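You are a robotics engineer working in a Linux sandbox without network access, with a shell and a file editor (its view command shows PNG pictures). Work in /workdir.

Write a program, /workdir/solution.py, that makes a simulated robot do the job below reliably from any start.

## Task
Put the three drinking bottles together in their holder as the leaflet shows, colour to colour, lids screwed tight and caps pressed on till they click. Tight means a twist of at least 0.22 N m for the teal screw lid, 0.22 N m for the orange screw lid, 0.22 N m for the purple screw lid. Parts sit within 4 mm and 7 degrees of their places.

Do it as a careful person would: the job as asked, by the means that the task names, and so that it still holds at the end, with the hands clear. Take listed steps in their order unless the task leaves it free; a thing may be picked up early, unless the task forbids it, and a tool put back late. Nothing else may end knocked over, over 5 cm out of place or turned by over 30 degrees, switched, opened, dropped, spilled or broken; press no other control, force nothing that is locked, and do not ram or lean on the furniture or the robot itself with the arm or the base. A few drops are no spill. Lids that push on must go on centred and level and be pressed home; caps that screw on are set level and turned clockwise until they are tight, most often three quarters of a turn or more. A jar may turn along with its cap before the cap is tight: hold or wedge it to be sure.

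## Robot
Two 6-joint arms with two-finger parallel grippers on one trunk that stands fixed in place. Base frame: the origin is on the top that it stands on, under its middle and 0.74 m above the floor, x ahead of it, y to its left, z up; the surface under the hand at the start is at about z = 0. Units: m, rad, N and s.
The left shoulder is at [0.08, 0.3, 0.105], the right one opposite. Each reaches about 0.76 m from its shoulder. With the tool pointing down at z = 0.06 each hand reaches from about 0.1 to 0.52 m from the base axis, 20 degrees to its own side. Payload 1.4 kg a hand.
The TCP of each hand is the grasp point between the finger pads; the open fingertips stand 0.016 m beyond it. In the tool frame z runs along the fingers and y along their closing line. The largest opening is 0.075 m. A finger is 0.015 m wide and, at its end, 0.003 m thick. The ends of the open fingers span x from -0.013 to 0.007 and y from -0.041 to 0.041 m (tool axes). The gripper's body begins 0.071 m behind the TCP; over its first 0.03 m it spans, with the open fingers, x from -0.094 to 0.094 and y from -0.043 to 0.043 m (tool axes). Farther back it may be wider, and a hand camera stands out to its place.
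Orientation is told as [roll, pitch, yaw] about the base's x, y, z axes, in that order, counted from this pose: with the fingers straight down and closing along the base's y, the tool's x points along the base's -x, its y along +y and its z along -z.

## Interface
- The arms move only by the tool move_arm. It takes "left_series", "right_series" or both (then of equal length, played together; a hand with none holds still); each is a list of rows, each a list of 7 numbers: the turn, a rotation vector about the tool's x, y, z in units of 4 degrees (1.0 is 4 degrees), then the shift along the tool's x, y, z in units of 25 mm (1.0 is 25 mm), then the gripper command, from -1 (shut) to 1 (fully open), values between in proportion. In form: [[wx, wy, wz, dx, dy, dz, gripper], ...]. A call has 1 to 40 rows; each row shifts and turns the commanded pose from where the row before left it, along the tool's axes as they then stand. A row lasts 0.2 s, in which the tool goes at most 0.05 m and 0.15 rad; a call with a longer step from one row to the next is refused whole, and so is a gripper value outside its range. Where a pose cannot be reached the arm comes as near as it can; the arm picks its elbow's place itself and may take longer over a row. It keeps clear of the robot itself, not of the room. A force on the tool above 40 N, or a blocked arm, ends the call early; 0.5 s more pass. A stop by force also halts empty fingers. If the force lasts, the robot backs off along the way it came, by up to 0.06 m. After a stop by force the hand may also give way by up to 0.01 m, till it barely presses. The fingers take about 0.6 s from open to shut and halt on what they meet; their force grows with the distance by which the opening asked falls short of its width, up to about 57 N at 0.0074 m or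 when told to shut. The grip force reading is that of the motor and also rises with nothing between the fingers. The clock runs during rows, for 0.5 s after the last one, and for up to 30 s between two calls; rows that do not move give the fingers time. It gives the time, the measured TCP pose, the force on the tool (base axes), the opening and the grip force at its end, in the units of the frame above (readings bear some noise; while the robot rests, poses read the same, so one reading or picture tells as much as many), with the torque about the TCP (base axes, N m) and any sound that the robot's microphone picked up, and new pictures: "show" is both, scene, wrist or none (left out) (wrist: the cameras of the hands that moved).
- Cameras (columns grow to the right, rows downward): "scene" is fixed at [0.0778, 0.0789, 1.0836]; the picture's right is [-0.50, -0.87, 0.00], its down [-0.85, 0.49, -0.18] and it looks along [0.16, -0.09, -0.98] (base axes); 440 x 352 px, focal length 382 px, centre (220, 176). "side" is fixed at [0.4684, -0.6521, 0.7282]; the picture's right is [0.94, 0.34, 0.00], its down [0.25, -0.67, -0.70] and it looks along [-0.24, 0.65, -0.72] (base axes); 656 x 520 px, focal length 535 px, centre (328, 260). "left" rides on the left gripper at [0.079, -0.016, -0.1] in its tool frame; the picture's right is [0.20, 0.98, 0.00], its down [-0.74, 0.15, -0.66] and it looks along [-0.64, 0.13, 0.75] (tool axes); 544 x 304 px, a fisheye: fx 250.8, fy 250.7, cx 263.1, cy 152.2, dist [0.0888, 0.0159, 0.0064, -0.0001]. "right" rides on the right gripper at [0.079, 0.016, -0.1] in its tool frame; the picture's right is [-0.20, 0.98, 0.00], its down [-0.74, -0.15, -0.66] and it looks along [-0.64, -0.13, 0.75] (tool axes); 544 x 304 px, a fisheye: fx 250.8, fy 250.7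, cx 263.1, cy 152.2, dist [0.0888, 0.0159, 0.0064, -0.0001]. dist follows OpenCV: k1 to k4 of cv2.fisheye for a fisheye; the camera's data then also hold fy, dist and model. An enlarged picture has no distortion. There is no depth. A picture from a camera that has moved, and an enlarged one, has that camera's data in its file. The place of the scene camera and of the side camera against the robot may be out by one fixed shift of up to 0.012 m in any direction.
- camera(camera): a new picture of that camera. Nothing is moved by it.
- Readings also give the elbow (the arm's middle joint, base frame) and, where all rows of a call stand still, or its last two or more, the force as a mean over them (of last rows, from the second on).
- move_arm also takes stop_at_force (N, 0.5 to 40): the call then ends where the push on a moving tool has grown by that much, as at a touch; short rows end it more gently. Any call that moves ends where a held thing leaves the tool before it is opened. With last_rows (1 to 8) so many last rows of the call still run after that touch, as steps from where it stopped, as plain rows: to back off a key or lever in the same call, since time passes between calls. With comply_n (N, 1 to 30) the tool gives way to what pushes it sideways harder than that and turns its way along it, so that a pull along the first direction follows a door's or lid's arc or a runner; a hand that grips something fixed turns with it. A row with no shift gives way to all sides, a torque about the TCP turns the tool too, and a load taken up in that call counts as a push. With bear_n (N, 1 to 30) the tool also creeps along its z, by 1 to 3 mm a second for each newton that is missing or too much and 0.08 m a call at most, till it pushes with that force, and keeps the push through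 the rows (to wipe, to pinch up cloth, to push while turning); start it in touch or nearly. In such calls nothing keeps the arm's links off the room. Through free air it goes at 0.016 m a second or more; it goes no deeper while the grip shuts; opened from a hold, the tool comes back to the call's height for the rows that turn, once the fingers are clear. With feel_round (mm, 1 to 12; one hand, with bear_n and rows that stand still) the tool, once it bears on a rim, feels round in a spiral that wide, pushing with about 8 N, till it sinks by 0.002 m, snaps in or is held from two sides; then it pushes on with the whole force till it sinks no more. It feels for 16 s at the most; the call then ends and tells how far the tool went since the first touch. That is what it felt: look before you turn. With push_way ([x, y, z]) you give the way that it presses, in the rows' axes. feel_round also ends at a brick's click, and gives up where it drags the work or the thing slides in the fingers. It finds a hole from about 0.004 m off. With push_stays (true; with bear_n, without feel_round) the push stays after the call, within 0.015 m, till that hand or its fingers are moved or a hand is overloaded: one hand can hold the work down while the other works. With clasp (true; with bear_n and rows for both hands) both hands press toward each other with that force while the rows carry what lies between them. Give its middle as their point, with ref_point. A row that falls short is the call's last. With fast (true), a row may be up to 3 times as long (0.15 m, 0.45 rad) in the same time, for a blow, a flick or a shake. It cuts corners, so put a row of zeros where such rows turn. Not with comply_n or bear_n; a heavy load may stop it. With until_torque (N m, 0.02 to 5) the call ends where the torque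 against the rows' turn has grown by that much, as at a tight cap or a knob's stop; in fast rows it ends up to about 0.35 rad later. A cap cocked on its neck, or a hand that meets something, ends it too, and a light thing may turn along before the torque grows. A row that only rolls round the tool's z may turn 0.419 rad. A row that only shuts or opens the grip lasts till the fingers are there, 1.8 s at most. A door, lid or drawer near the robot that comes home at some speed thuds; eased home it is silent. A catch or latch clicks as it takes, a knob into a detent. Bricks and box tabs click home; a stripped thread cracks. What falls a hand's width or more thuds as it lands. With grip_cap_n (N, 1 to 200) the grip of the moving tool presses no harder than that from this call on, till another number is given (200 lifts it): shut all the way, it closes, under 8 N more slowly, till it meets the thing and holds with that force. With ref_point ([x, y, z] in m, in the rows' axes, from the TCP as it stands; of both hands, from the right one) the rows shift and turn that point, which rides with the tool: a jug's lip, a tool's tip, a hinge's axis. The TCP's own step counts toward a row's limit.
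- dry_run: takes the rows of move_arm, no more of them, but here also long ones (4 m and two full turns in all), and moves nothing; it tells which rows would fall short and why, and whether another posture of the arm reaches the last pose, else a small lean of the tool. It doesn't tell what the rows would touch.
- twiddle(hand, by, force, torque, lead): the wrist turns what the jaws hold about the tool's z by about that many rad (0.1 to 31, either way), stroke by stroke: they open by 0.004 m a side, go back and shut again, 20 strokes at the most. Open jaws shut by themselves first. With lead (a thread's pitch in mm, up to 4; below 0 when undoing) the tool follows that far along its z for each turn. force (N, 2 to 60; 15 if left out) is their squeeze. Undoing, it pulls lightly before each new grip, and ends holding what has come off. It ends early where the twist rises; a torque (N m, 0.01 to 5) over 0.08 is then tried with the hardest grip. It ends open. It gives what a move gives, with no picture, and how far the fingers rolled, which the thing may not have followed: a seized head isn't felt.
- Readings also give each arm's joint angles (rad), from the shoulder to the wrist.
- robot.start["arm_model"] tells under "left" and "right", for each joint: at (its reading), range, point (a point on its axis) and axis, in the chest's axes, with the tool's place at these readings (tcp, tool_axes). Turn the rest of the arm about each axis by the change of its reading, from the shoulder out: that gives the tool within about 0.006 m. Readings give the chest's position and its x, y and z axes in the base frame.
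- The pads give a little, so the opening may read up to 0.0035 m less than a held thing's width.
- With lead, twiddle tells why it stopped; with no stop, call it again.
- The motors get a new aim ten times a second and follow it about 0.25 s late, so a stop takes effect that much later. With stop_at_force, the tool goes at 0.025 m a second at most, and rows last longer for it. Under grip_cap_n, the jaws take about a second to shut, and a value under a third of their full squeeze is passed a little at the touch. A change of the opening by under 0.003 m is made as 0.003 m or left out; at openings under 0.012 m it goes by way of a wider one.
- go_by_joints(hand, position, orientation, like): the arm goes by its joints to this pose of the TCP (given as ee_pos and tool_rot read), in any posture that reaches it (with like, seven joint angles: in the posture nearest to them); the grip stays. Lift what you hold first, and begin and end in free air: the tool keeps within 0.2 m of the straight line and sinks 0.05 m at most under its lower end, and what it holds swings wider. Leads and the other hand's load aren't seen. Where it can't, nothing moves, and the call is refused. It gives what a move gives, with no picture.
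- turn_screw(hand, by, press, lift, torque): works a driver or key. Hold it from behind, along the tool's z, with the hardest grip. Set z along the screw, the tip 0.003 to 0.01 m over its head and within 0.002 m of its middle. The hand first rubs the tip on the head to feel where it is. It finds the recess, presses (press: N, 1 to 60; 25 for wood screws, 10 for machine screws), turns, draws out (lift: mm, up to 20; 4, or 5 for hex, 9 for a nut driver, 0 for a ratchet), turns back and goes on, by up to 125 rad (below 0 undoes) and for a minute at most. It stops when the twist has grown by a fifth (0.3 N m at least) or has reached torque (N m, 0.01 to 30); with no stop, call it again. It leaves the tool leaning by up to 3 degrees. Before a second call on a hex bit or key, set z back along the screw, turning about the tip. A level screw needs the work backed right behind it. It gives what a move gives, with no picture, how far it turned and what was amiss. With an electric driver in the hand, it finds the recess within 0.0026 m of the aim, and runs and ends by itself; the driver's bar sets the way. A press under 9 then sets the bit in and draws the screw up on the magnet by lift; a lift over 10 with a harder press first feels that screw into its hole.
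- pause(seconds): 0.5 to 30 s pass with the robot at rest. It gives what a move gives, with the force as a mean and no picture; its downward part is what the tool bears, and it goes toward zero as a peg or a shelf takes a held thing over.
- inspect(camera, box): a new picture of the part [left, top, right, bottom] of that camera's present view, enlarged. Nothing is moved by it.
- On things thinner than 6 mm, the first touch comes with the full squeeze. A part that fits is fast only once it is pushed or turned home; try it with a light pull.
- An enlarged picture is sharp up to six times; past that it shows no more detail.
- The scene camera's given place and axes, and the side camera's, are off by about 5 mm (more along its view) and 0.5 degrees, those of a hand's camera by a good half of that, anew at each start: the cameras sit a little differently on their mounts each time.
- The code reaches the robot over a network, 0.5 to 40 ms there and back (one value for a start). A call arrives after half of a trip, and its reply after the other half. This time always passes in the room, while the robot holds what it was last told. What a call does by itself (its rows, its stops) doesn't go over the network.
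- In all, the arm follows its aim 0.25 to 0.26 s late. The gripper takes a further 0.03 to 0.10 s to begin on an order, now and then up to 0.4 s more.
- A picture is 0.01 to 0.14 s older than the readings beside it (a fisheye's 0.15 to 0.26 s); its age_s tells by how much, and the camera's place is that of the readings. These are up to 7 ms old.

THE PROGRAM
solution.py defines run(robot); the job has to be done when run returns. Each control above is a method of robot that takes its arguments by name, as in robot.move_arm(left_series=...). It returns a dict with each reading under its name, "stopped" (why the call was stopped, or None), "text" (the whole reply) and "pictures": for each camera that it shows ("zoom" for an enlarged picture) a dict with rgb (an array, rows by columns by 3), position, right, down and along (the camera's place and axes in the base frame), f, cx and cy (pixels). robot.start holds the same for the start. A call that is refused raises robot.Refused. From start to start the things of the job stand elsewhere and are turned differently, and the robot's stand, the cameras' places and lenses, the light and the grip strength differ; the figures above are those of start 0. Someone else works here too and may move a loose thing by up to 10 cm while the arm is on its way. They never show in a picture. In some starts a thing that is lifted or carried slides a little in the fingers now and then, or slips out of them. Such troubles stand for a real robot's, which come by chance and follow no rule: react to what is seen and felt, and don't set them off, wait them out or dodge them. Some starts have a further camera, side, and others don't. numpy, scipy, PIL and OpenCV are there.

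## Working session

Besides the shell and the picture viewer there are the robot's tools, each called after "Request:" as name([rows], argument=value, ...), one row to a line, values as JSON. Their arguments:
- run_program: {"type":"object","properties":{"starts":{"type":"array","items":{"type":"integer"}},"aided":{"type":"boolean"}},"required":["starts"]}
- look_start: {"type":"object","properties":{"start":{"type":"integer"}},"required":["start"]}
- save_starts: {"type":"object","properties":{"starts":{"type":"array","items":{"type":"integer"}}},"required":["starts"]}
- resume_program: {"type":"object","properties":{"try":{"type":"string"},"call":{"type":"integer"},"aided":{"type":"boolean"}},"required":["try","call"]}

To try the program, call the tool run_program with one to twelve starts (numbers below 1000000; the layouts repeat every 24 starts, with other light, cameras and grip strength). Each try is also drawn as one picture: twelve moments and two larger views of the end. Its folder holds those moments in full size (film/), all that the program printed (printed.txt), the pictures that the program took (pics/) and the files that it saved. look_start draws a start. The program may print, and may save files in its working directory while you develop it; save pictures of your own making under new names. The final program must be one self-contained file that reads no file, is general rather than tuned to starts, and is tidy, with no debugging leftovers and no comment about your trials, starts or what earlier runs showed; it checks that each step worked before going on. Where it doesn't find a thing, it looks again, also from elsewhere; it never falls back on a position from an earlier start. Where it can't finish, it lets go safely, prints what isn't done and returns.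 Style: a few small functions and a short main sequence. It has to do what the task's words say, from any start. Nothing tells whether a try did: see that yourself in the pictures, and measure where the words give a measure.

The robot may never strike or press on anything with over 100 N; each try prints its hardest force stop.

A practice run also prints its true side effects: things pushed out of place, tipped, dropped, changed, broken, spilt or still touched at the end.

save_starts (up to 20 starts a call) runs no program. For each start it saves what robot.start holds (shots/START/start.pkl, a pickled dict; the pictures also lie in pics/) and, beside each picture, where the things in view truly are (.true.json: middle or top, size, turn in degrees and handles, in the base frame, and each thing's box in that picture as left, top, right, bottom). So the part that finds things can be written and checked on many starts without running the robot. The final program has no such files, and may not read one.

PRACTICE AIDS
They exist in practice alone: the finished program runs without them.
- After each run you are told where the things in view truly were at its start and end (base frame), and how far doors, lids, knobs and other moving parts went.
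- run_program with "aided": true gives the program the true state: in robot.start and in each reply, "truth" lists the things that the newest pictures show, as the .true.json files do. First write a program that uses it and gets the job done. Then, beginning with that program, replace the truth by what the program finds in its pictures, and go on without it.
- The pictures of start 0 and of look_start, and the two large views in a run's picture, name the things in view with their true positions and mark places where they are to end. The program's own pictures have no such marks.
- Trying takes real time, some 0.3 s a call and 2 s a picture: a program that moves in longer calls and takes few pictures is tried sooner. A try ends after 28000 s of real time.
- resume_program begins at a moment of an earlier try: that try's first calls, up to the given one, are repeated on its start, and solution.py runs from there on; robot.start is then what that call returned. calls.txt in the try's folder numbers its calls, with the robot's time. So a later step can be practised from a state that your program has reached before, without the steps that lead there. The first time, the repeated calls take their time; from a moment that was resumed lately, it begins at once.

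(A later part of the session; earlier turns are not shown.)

```bash
cd /workdir && wc -l src/*.py dev/*.py tools/* && cat src/p1_geometry.py src/p2_shapes.py src/p3_arm.py
```

```text
   170 src/p1_geometry.py
   164 src/p2_shapes.py
   201 src/p3_arm.py
   348 src/p4_vision.py
    54 src/p5_plan.py
   147 src/p6_world.py
   110 src/p7_grasp.py
   133 src/p8_skills.py
    40 dev/base.py
    47 dev/cal1.py
    38 dev/cal2.py
    29 dev/collect.py
    21 dev/dbg.py
    24 dev/e1.py
    36 dev/e2.py
    27 dev/e3.py
   107 dev/fit0.py
    36 dev/grip1.py
    59 dev/harness.py
    36 dev/kin.py
    29 dev/kin0.py
    36 dev/lf.py
    23 dev/prof1.py
    54 dev/prof2.py
    37 dev/room1.py
    10 dev/room2.py
    16 dev/t_block.py
    23 dev/t_find.py
    12 dev/t_grip.py
    17 dev/t_stiff.py
    32 dev/t_unwrap.py
    31 dev/vis0.py
    25 dev/x1.py
    38 dev/x2.py
    28 dev/x3.py
    27 dev/x4.py
    28 dev/x5.py
    34 dev/x6.py
    30 dev/x7.py
     2 tools/build.sh
    12 tools/mont.py
    15 tools/sheet.py
    18 tools/truth.py
  2404 total
"""Put three drinking bottles together in their holder.

Outline models of the parts are fitted to the pictures. One Kalman filter keeps the places of the parts
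together with the errors of the arms and cameras, so every look also calibrates the robot. Grasps and paths
are searched against that model, and every step is looked at before the next one begins.
Units are m, rad and N; poses are 4 x 4 matrices, and a part's z axis runs from its foot to its top.
"""
import collections
import contextlib
import functools
import itertools

import cv2
import numpy as np
from numpy.linalg import inv, norm, solve
from scipy.spatial.distance import cdist
from scipy.spatial.transform import Rotation

X, Y, Z = np.eye(3)
MM, DEG = 1e-3, np.pi / 180


class Trouble(Exception):
    """A step did not work out; the caller looks again and tries anew."""


# ---------------------------------------------------------------------------------------------- geometry

def unit(v):
    return v / (norm(v, axis=-1, keepdims=True) + 1e-12)


def pose(shift=(0, 0, 0), turn=(0, 0, 0)):
    """Poses from shifts and rotation vectors."""
    shift, turn = np.broadcast_arrays(np.array(shift, float), np.array(turn, float))
    T = np.zeros(shift.shape[:-1] + (4, 4))
    T[..., :3, :3] = Rotation.from_rotvec(turn.reshape(-1, 3).copy()).as_matrix().reshape(shift.shape + (3,))
    T[..., :3, 3], T[..., 3, 3] = shift, 1
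    return T


def spin(axis, angle):
    return pose(turn=np.multiply.outer(angle, axis))


def slide(axis, length):
    return pose(np.multiply.outer(length, axis))


def step_between(a, b):
    """Shift and rotation vector, in a's axes, that lead from pose a to pose b."""
    T = inv(a) @ b
    return np.r_[T[:3, 3], Rotation.from_matrix(T[:3, :3]).as_rotvec()]


def stepped(T, step):
    return T @ pose(step[..., :3], step[..., 3:])


def carry(T, points):
    return points @ T[..., :3, :3].swapaxes(-1, -2) + T[..., None, :3, 3]


def adjoint(T):
    R = T[:3, :3]
    return np.block([[R, np.cross(T[:3, 3], R, axis=0)], [np.zeros((3, 3)), R]])


def spun_like(T, like):
    """Pose T, spun about its own z axis so that it is turned as nearly as can be like another."""
    R = T[:3, :3].T @ like[:3, :3]
    return T @ spin(Z, np.arctan2(R[1, 0] - R[0, 1], R[0, 0] + R[1, 1]))


def angle_between(a, b):
    return np.arccos(np.clip((unit(a) * unit(b)).sum(-1), -1, 1))


def grid(*axes):
    return np.stack(np.meshgrid(*axes, indexing="ij"), -1).reshape(-1, len(axes))


def spread(shift, turn):
    """Standard deviations of a pose, given in mm and degrees."""
    return np.r_[np.ones(3) * shift * MM, np.ones(3) * turn * DEG]


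def around(count):
    return (np.arange(count) + 0.5) * 2 * np.pi / count


def radial(angle):
    return np.stack([np.cos(angle), np.sin(angle), np.zeros_like(angle)], -1)


# ---------------------------------------------------------------------------------------------- belief

class Belief:
    """Joint covariance of the small errors of all frames, six numbers each."""

    def __init__(self):
        self.frames, self.P = [], np.zeros((0, 0))

    def add(self, frame):
        self.frames.append(frame)
        self.P = np.pad(self.P, (0, 6))
        return slice(len(self.P) - 6, len(self.P))

    def update(self, H, information, pull):
        """Kalman step in information form for a measurement of H times the errors."""
        gain = self.P @ H.T @ inv(np.eye(len(H)) + information @ H @ self.P @ H.T)
        self.P -= gain @ information @ H @ self.P
        self.P = (self.P + self.P.T) / 2
        for frame, step in zip(self.frames, (gain @ pull).reshape(-1, 6)):
            frame.correct(step)

    def measure(self, H, value, sigma):
        self.update(H, np.diag(sigma ** -2.0), value / sigma ** 2)


class Frame:
    """An uncertain pose that rides on a parent frame, or on the table if it has none."""

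    def __init__(self, belief, local, sigma, parent=None):
        self.belief, self.local, self.parent = belief, local, parent
        self.slot = belief.add(self)
        self.loosen(sigma)

    def pose(self):
        return self.parent.pose() @ self.local if self.parent else self.local

    def rides_on(self, frame):
        return self.parent is frame or self.parent is not None and self.parent.rides_on(frame)

    def correct(self, step):
        self.local = stepped(self.local, step)

    def own_jacobian(self):
        return adjoint(self.pose())

    def jacobian(self):
        """How the frame moves, as a twist in base axes, with each error in the belief."""
        J = self.parent.jacobian() if self.parent else np.zeros((6, len(self.belief.P)))
        J[:, self.slot] += self.own_jacobian()
        return J

    def jacobian_against(self, other):
        return adjoint(inv(self.pose())) @ (self.jacobian() - (other.jacobian() if other else 0))

    def loosen(self, sigma, keep=1.0):
        P = self.belief.P
        P[self.slot] *= keep
        P[:, self.slot] *= keep
        P[self.slot, self.slot] += np.diag(sigma ** 2)

    def loosen_in(self, axes, sigma):
        """Add doubt that is given in the axes of another pose."""
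        A = adjoint(inv(self.pose()) @ axes)
        self.belief.P[self.slot, self.slot] += A * sigma ** 2 @ A.T

    def attach(self, parent):
        """Ride on another frame from now on, without moving."""
        F = np.eye(len(self.belief.P))
        F[self.slot] = self.jacobian_against(parent)
        self.belief.P = F @ self.belief.P @ F.T
        self.local, self.parent = inv(parent.pose()) @ self.pose() if parent else self.pose(), parent

    def reset(self, local, sigma, parent=None):
        self.local, self.parent = local, parent
        self.loosen(sigma, keep=0)

# ---------------------------------------------------------------------------------------------- shapes

class Shape:
    """A solid in its own axes. Its marks are surface points by paint, where None is the part's own paint."""

    def hides(self, points, eye):
        """Which of the points this solid hides from the eye."""
        way = unit(eye - points)
        along = ((self.middle - points) * way).sum(1)
        half = np.sqrt(np.maximum(self.reach ** 2 + along ** 2 - ((self.middle - points) ** 2).sum(1), 0))
        first, last = np.maximum(along - half, 0.5 * MM), np.minimum(along + half, norm(eye - points, axis=1))
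        hidden = (half > 0) & (last > first)
        depth = first[hidden, None] + (last - first)[hidden, None] * np.linspace(0, 1, 48) ** 1.5
        samples = points[hidden, None] + way[hidden, None] * depth[..., None]
        hidden[hidden] = (self.distance(samples) < -0.3 * MM).any(1)
        return hidden


class Turned(Shape):
    """A round part. Its profile lists radius and height in mm, and whether a crease shows there."""
    CELL = 0.25 * MM

    def __init__(self, profile, rings, **other_rings):
        profile = np.array(profile, float)
        self.corners, self.creased = profile[:, :2] * MM, profile[:, 2] > 0
        self.marks = {paint: np.vstack([r * radial(around(12)) + h * Z for r, h in group]) * MM
                      for paint, group in {None: rings, **other_rings}.items()}
        self.sides = np.roll(self.corners, -1, 0) - self.corners
        self.normals = unit(self.sides[:, ::-1] * [1, -1])
        self.radius, self.height = self.corners.max(0)
        self.middle, self.reach = Z * self.height / 2, np.hypot(self.radius, self.height / 2)
        solid = np.zeros((int(self.height / self.CELL) + 200, int(self.radius / self.CELL) + 100), np.uint8)
        cv2.fillPoly(solid, [np.round((self.corners / self.CELL + [-0.5, 99.5]) * 8).astype(np.int32)], 1, shift=3)
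        outside, inside = (cv2.distanceTransform(m, cv2.DIST_L2, 5) for m in (1 - solid, solid))
        self.field = (outside - inside + solid) * self.CELL

    def distance(self, points):
        row, column = points[..., 2] / self.CELL + 100, np.hypot(points[..., 0], points[..., 1]) / self.CELL
        i, j = np.clip(row, 0, len(self.field) - 1), np.minimum(column, self.field.shape[1] - 1)
        return self.field[i.astype(int), j.astype(int)] + np.hypot(row - i, column - j) * self.CELL

    def bulk(self, points):
        """Roughly the distance from the part, were it solid."""
        return np.maximum(norm(points[:, :2], axis=1) - self.radius, np.abs(points[:, 2] - self.height / 2) - self.height / 2)

    def edges(self, eye, spacing):
        """Points, directions and group numbers of the outlines and creases that the eye sees."""
        out, facing, rows = np.hypot(*eye[:2]), np.arctan2(eye[1], eye[0]), []
        for k, ((r, h), side, normal) in enumerate(zip(self.corners, self.sides, self.normals)):
            if r > 0:
                angle = around(max(10, int(2 * np.pi * r / spacing)))
                sight = np.c_[out * np.cos(angle) - r, np.full(len(angle), eye[2] - h)]
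                below, above = sight @ self.normals[k - 1] > 0, sight @ normal > 0
                rows += [(r, h, a, 0, 1, 0, k) for a in angle[(below != above) | (below & self.creased[k])]]
            count = int(norm(side) / spacing + 0.3)
            grazing = (normal[0] * r - normal[1] * (eye[2] - h)) / (normal[0] * out + 1e-9)
            if normal[0] > 0.3 and abs(grazing) < 0.98:
                rows += [(*(r, h) + side * (i + 0.5) / count, way * np.arccos(grazing), way * side[0], 0,
                          way * side[1], k + 50) for i in range(count) for way in (1, -1)]
        r, h, angle, outward, along, upward, group = np.array(rows).T[..., None]
        spoke = radial(angle[:, 0] + facing)
        points = spoke * r + Z * h
        seen = ~self.hides(points, eye)
        return points[seen], unit(spoke * outward + np.cross(Z, spoke) * along + Z * upward)[seen], group[seen, 0]

    def hull(self):
        """Balls that stand for the part while it is carried."""
        heights = np.linspace(3 * MM, self.height - 3 * MM, int(self.height / 0.015) + 2)
        ring = radial(around(int(self.radius / 0.0025) + 1)) * (self.radius - 3 * MM)
        points = (ring + heights[:, None, None] * Z).reshape(-1, 3)
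        return np.c_[points, np.full(len(points), 3 * MM)]


class Block(Shape):
    """A box that stands on its origin, with more lines (lists of points) drawn on it."""

    def __init__(self, size, lines, marks, **other_marks):
        self.half, self.marks = np.array(size) / 2, {None: marks, **other_marks}
        self.middle, self.reach, self.radius = Z * self.half[2], norm(self.half), self.half[0]
        top = rectangle(0, 0, *self.half[:2], size[2])
        self.lines = [top, *lines] + [np.array([corner, corner * [1, 1, 0]]) for corner in top[:4]]

    def distance(self, points):
        beyond = np.abs(points - self.middle) - self.half
        return norm(np.maximum(beyond, 0), axis=-1) + np.minimum(beyond.max(-1), 0)

    bulk = distance

    def hull(self):
        return np.c_[self.middle + self.half * grid(*[(-1, 1)] * 3), np.zeros(8)]

    def edges(self, eye, spacing):
        rows = []
        for k, line in enumerate(self.lines):
            run = np.r_[0, np.cumsum(norm(np.diff(line, axis=0), axis=1))]
            at = np.arange(spacing / 2, run[-1], spacing)
            here, ahead = (np.stack([np.interp(at + d, run, c) for c in line.T], 1) for d in (0, 1e-5))
            rows.append(np.c_[here, unit(ahead - here), np.full(len(at), k)])
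        rows = np.vstack(rows)
        rows = rows[~self.hides(rows[:, :3], eye)]
        return rows[:, :3], rows[:, 3:6], rows[:, 6]


def rectangle(x, y, half_x, half_y, z):
    return [x, y, z] + np.array([(1, 1, 0), (-1, 1, 0), (-1, -1, 0), (1, -1, 0), (1, 1, 0)]) * [half_x, half_y, 0]


def circle(x, y, radius, z):
    return [x, y, z] + radius * radial(np.linspace(0, 2 * np.pi, 73))


COLOURS = ("teal", "orange", "purple")
POCKETS = {colour: np.array([0.0085, y, 0]) for colour, y in zip(COLOURS, (0.087, 0, -0.087))}
SHAPES = {
    "bottle": Turned([(0, 0, 0), (26.7, 0, 1), (29, 2.5, 0), (29, 91, 0), (27.5, 95, 0), (25.3, 97.7, 0),
                      (23.7, 99.3, 1), (23.7, 112.5, 0), (23.1, 114, 1), (21.7, 114, 1), (21.7, 99, 0), (26, 94, 0),
                      (26, 4, 0), (0, 4, 0)], [(29, 10), (29, 35), (29, 60), (29, 85), (27.5, 95), (15, 0), (15, 4)]),
    "basket": Turned([(0, 0, 0), (9, 0, 1), (20.3, 14, 1), (20.3, 62, 0), (23.8, 62, 1), (23.8, 64.5, 1),
                      (20.4, 64.5, 1), (20.4, 74, 1), (17.8, 74, 1), (17.8, 15, 0), (8, 3, 0), (0, 3, 0)],
                     [(15, 7), (20.3, 17), (20.3, 38), (20.3, 58), (22, 64.5), (19.1, 74)]),
    "lid": Turned([(24.5, 0, 1), (28.4, 0, 1), (28.5, 25.4, 0), (26.1, 29, 1), (16, 29, 1), (16, 35, 1), (15, 36, 1),
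                   (6.3, 36, 1), (4.5, 34.2, 1), (4.5, 26, 1), (24.5, 26, 0)],
                  [(28.5, 8), (28.5, 20), (22, 29), (11, 36), (15, 26)]),
    "straw": Turned([(0, 0, 0), (3, 0, 0), (4, 3, 0), (4, 128, 0), (7, 128, 1), (7, 145.5, 0), (5.5, 150, 1),
                     (2.4, 150, 1), (2.4, 140, 0), (0, 140, 0)], [(4, 70), (4, 90), (4, 110)]),
    "sleeved straw": Turned([(0, 0, 0), (7, 0, 1), (7, 46, 1), (4, 46, 1), (4, 128, 0), (7, 128, 1), (7, 145.5, 0),
                             (5.5, 150, 1), (2.4, 150, 1), (2.4, 140, 0), (0, 140, 0)],
                            [(4, 70), (4, 90), (4, 110)], dark=[(7, 15), (7, 35)]),
    "sleeve": Turned([(0, 0, 0), (7, 0, 1), (7, 46, 1), (4.7, 46, 1), (4.7, 1, 0), (0, 1, 0)], [(7, 15), (7, 35)]),
    "cap": Turned([(16.3, 0, 1), (19.5, 0, 1), (19.5, 32, 1), (16, 36, 1), (0, 36, 0), (0, 33, 0), (16.3, 33, 0)],
                  [(19.5, 8), (19.5, 24), (11, 36), (8, 33)]),
    "cup": Turned([(0, 0, 0), (24, 0, 1), (24, 42, 1), (21.5, 42, 1), (21.5, 1, 0), (0, 1, 0)], [(24, 20), (22.7, 42), (21.5, 30)]),
    "holder": Block((0.104, 0.27, 0.034), [circle(x, y, 0.03, 0.034) for x, y, _ in POCKETS.values()]
                    + [rectangle(-0.0405, y, 0.0115, 0.0215, 0.034)[[3, 0, 1]] for _, y, _ in POCKETS.values()],
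                    grid((-0.04, 0, 0.042), (-0.125, -0.043, 0.043, 0.125), [0.034]),
                    **{colour: grid((-0.046, -0.035), (y - 0.013, y, y + 0.013), [0.034])
                       for colour, (_, y, _) in POCKETS.items()}),
    "leaflet": Block((0.303, 0.427, 0.002), [grid((-0.144, 0.119), [y], [0.002]) for y in (-0.1025, 0, 0.1025)]
                     + [grid([-0.0125], (-0.205, 0.205), [0.002])],
                     grid((-0.13, -0.03, 0.05), np.linspace(-0.2, 0.2, 5), [0.002])),
}

# In the leaflet's order: what each part sits on and how high over that one's foot. Then how far over this
# place the part is still clear of everything, where the close fit begins, and where the fingers leave it.
Seat = collections.namedtuple("Seat", "on height clear fit leave")
SEATS = {"bottle": Seat("holder", 0.008, 0.026, 0.026, 0), "basket": Seat("bottle", 0.052, 0.062, 0.058, 0.016),
         "lid": Seat("bottle", 0.103, 0.023, 0.0135, 0.009), "straw": Seat("lid", -0.092, 0.128, 0.128, 0),
         "cap": Seat("lid", 0.029, 0.029, 0.007, 0)}


class Thing(Frame):
    """Something on the table. It is no obstacle and hides nothing until it has been found."""

    def __init__(self, belief, kind, colour=None):
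        super().__init__(belief, pose(), spread(0, 0))
        self.kind, self.colour, self.shape = kind, colour, SHAPES["sleeved straw" if kind == "straw" else kind]
        self.name = f"{colour} {kind}" if colour else kind
        self.paint = colour or {"holder": "wood", "cup": "dark", "sleeve": "dark"}.get(kind, "white")
        self.found, self.trust = False, 0

    def middle(self):
        return carry(self.pose(), self.shape.middle[None])[0]


# ---------------------------------------------------------------------------------------------- arms

UPPER_ARM, FOREARM, FOREARM_BEND, WRIST = 0.264, 0.2523, 0.2402, 0.074
TOOL = np.array([0.044, 0, 0.1663])
LINKS = [(np.zeros(3), Z), (0.02 * X, Y), (UPPER_ARM * Z, Y),
         (FOREARM * (np.cos(FOREARM_BEND) * Z - np.sin(FOREARM_BEND) * X), Y), (WRIST * Z, X), (np.zeros(3), Z)]
LOWEST = np.array([-2.4, -1.45, 0.45, -1.45, -1.3, -2.0])
HIGHEST = np.array([2.4, 1.95, 2.9, 1.5, 1.3, 2.0])
STIFFNESS = np.array([80, 80, 80, 10, 10, 10])
HOME = np.array([0, 0.45, 1.31, 1.4, 0, 0])
PARKED = np.array([0, -0.65, 1.75, 1.4, 0, 0])
DOWN = spin(Y, np.pi)
WIDE = 0.075
PLAY = spread(0.7, 0.2)
# Balls for the scene camera's pole and the feet of the arms.
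POSTS = np.array([(0, 0, 0, 0.055), (0, 0, 0.05, 0.05)] + [(-z / 3, 0, z, 0.03) for z in np.arange(0.09, 0.7, 0.04)]
                 + [(0.06, y, z, 0.042) for y in (-0.3, 0.3) for z in (0.02, 0.06, 0.1)])


def finger_balls():
    """Balls (x, y, z, radius in the tool's axes) that fill one finger, its pad at y = 0."""
    balls = []
    for z in (13.5, 9, 4, -2, -9, -17, -26, -36, -47, -59):
        radius = np.interp(z, (-62, 0, 16), (13.5, 3.8, 2))
        back = np.interp(z, (-58, -40, -20, 0, 15), (-94, -50, -28, -14, -6))
        across = np.linspace(6 - radius, back + radius, int((6 - back - 2 * radius) / (1.6 * radius)) + 2)
        balls += [(x, radius, z, radius) for x in across]
    return np.array(balls) * MM


def link_balls(side):
    """For each frame of the arm from the shoulder on, the balls that ride on it."""
    upper = [(0, 0, z, 42) for z in (70, 120, 170, 220, 264)]
    fore = [(-x, 0, z, 38) for x, z in ((55, 30), (60, 80), (60, 130), (60, 180), (60, 240))]
    wrist = [(0, 0, 35, 36), (-45, 0, 74, 38), (-75, 0, 74, 38)]
    hand = [(x, y, -81, 15) for x in (-84, -64, -44, -24, -4) for y in (-32, -11, 11, 32)]
    hand += [(-84, 0, -108, 24)] + [(-44, 0, z, 33) for z in (-112, -140, -168)]
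    hand += [(88, -17 * side, -111, 21)] + [(x, -10 * side, -131 + x / 5, 11) for x in (0, 20, 40, 60)]
    return [(frame, np.array(balls) * MM) for frame, balls in ((1, upper), (2, fore), (3, wrist), (6, hand))]


FINGER = finger_balls()


def frame_of(picture):
    T = pose(picture["position"])
    T[:3, :3] = Rotation.from_matrix(np.array([picture["right"], picture["down"], picture["along"]]).T).as_matrix()
    return T


class Arm(Frame):
    """One arm. Its six errors are those of the joint readings; the tool and the camera ride on it."""

    def __init__(self, belief, robot, name):
        self.robot, self.name, self.side = robot, name, 1 if name == "left" else -1
        self.foot = np.array([0.06, 0.3 * self.side, 0.105])
        self.links, self.load = link_balls(self.side), None
        self.q, self.offset = HOME, np.zeros(6)
        super().__init__(belief, None, np.array([0.6, 0.6, 0.6, 2.6, 2.6, 2.6]) * DEG,
                         Frame(belief, pose(), spread(20, 0)))
        self.tool = Frame(belief, pose(), PLAY, self)
        belief.measure(self.jacobian_against(None)[:3], np.zeros(3), np.full(3, 1.5 * MM))
        self.read(robot.start)
        self.opening, self.aim = min(self.width, WIDE), self.reading
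        self.mount = inv(self.reading) @ frame_of(robot.start["pictures"][name])
        self.camera = Frame(belief, self.mount, spread(2.5, 0.3), self.tool)

    def frames(self, q):
        T, frames = pose(self.foot), []
        for k, (shift, axis) in enumerate(LINKS):
            T = T @ pose(shift, q[..., k, None] * axis)
            frames.append(T)
        return frames + [T @ pose(TOOL)]

    def inverse(self, T):
        """Joint angles of the ideal arm for tool poses; NaN where it is too short."""
        x, y, z = np.moveaxis(T[..., :3, 3] - T[..., :3, :3] @ TOOL - self.foot, -1, 0)
        swing = np.arctan2(y, x)
        M = spin(Z, -swing) @ T
        pitch = np.arctan2(M[..., 0, 2], M[..., 2, 2]) % (2 * np.pi)
        out, up = np.hypot(x, y) - 0.02 - WRIST * np.sin(pitch), z - WRIST * np.cos(pitch)
        cosine = (out ** 2 + up ** 2 - UPPER_ARM ** 2 - FOREARM ** 2) / (2 * UPPER_ARM * FOREARM)
        bend = np.arccos(np.where(np.abs(cosine) <= 1, cosine, np.nan))
        shoulder = np.arctan2(out, up) - np.arctan2(FOREARM * np.sin(bend), UPPER_ARM + FOREARM * cosine)
        return np.stack([swing, shoulder, bend + FOREARM_BEND, pitch - shoulder - bend - FOREARM_BEND,
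                         -np.arcsin(np.clip(M[..., 1, 2], -1, 1)), np.arctan2(M[..., 1, 0], M[..., 1, 1])], -1)

    def joints_for(self, T):
        """The joint readings at which the tool truly stands at these poses."""
        return self.inverse(inv(self.parent.local) @ T @ inv(self.tool.local)) - self.offset

    def tool_at(self, q):
        return self.parent.local @ self.frames(q + self.offset)[-1] @ self.tool.local

    def pose(self):
        return self.parent.local @ self.frames(self.q + self.offset)[-1]

    def correct(self, step):
        self.offset = self.offset + step

    def own_jacobian(self):
        frames = self.frames(self.q + self.offset)
        return np.stack([adjoint(self.parent.local @ T)[:, 3:] @ axis for T, (_, axis) in zip(frames, LINKS)], 1)

    def settle_at(self, q):
        """Take new joint angles; what was learnt of the play at the old ones fades."""
        keep = np.exp(-norm(q - self.q) / 0.7)
        self.tool.local = stepped(pose(), keep * step_between(pose(), self.tool.local))
        self.tool.loosen(PLAY * np.sqrt(1 - keep ** 2), keep)
        self.q = q

    def read(self, reply):
        self.reply, self.width = reply, reply[f"{self.name}_grip_width"]
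        turned = Rotation.from_euler("xyz", reply[f"{self.name}_tool_rot"]).as_rotvec()
        self.reading = pose(reply[f"{self.name}_ee_pos"], turned) @ DOWN
        self.settle_at(self.inverse(self.reading))

    def balls(self, q, width, load=None):
        """Centres and radii of the balls that fill the arm; a load is a shape and its pose in the tool."""
        finger = FINGER + [0, width / 2, 0, 0]
        parts = self.links + [(6, finger), (6, finger * [1, -1, 1, 1])]
        if load:
            hull = load[0].hull()
            parts.append((6, np.c_[carry(load[1], hull[:, :3]), hull[:, 3]]))
        frames = self.frames(q + self.offset)
        frames[6] = frames[6] @ self.tool.local
        centres = [carry(self.parent.local @ frames[k], balls[:, :3]) for k, balls in parts]
        return np.concatenate(centres, -2), np.concatenate([balls[:, 3] for _, balls in parts])

    def carried(self):
        return self.load and (self.load.shape, self.load.local)

    def strained(self, q, push):
        """The aim at which the springy joints, held at q, push with this force and torque (base axes)."""
        frames = self.frames(q + self.offset)
        axes = np.stack([T[..., :3, :3] @ axis for T, (_, axis) in zip(frames, LINKS)], -2)
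        arms = np.stack([frames[-1][..., :3, 3] - T[..., :3, 3] for T in frames[:-1]], -2)
        return q + (np.cross(axes, arms) @ push[:3] + axes @ push[3:]) / STIFFNESS

    def follow(self, path, rest=1, push=None, **options):
        """Move through these joint angles and then stand still for some rows.

        In touch with something, push is the force and torque to keep up on the way. In free air it is None,
        and the move makes up for the lag that the joints' friction and the load have left.
        """
        if push is not None:
            path = [self.strained(q, push) for q in path]
        poses, rows = [self.aim] + [self.frames(q)[-1] for q in path], []
        for a, b in zip(poses, poses[1:]):
            step = step_between(a, b)
            count = int(max(norm(step[:3]) / 0.048, norm(step[3:]) / 0.145)) + 1
            between = stepped(a, np.linspace(0, 1, count + 1)[:, None] * step)
            rows += [step_between(c, d) for c, d in zip(between, between[1:])]
        rows = [[*row[3:] / (4 * DEG), *row[:3] / 0.025, 2 * self.opening / WIDE - 1]
                for row in rows + [np.zeros(6)] * rest]
        for k in range(0, len(rows), 40):
            self.read(self.robot.move_arm(**{f"{self.name}_series": np.array(rows[k:k + 40]).tolist()}, **options))
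            if self.reply["stopped"]:
                break
        self.aim = self.reading if push is None or self.reply["stopped"] else poses[-1]
        return self.reply["stopped"]

    def sweep(self, a, b, spacing):
        """Joint angles from a to b, at which the tool is about that far apart."""
        frames = self.frames(np.linspace(a, b, 5))[-1]
        steps = np.array([step_between(c, d) for c, d in zip(frames, frames[1:])])
        length = np.maximum(norm(steps[:, :3], axis=1), norm(steps[:, 3:], axis=1) / 3).max() * 4
        return np.linspace(a, b, int(length / spacing) + 2)[1:]

    def glide(self, goal, spacing=0.02, **options):
        """Move the tool along a straight line to a true pose."""
        start = self.tool.pose()
        step = step_between(start, goal)
        count = int(max(norm(step[:3]), norm(step[3:]) / 3) / spacing) + 1
        path = self.joints_for(stepped(start, np.linspace(0, 1, count + 1)[1:, None] * step))
        if not np.all(slack(path) > -0.05):
            raise Trouble(f"the {self.name} arm cannot follow a straight line")
        return self.follow(path, **options)

    def set_fingers(self, opening, **options):
        self.opening = opening
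        self.follow([], push=downward(0), **options)

    def press(self, force):
        """Push down on the spot and ease off again; returns the reply at the full force."""
        q = self.q
        self.follow(np.linspace(q, self.strained(q, downward(force)), 5)[1:], rest=2, push=downward(0))
        reply = self.reply
        self.follow([q], push=downward(0))
        return reply


def downward(force):
    return np.r_[-force * Z, 0, 0, 0]


def slack(q):
    """How far joint angles are from their limits; negative beyond them or out of reach."""
    return np.nan_to_num(np.minimum(q - LOWEST, HIGHEST - q).min(-1), nan=-1)
```

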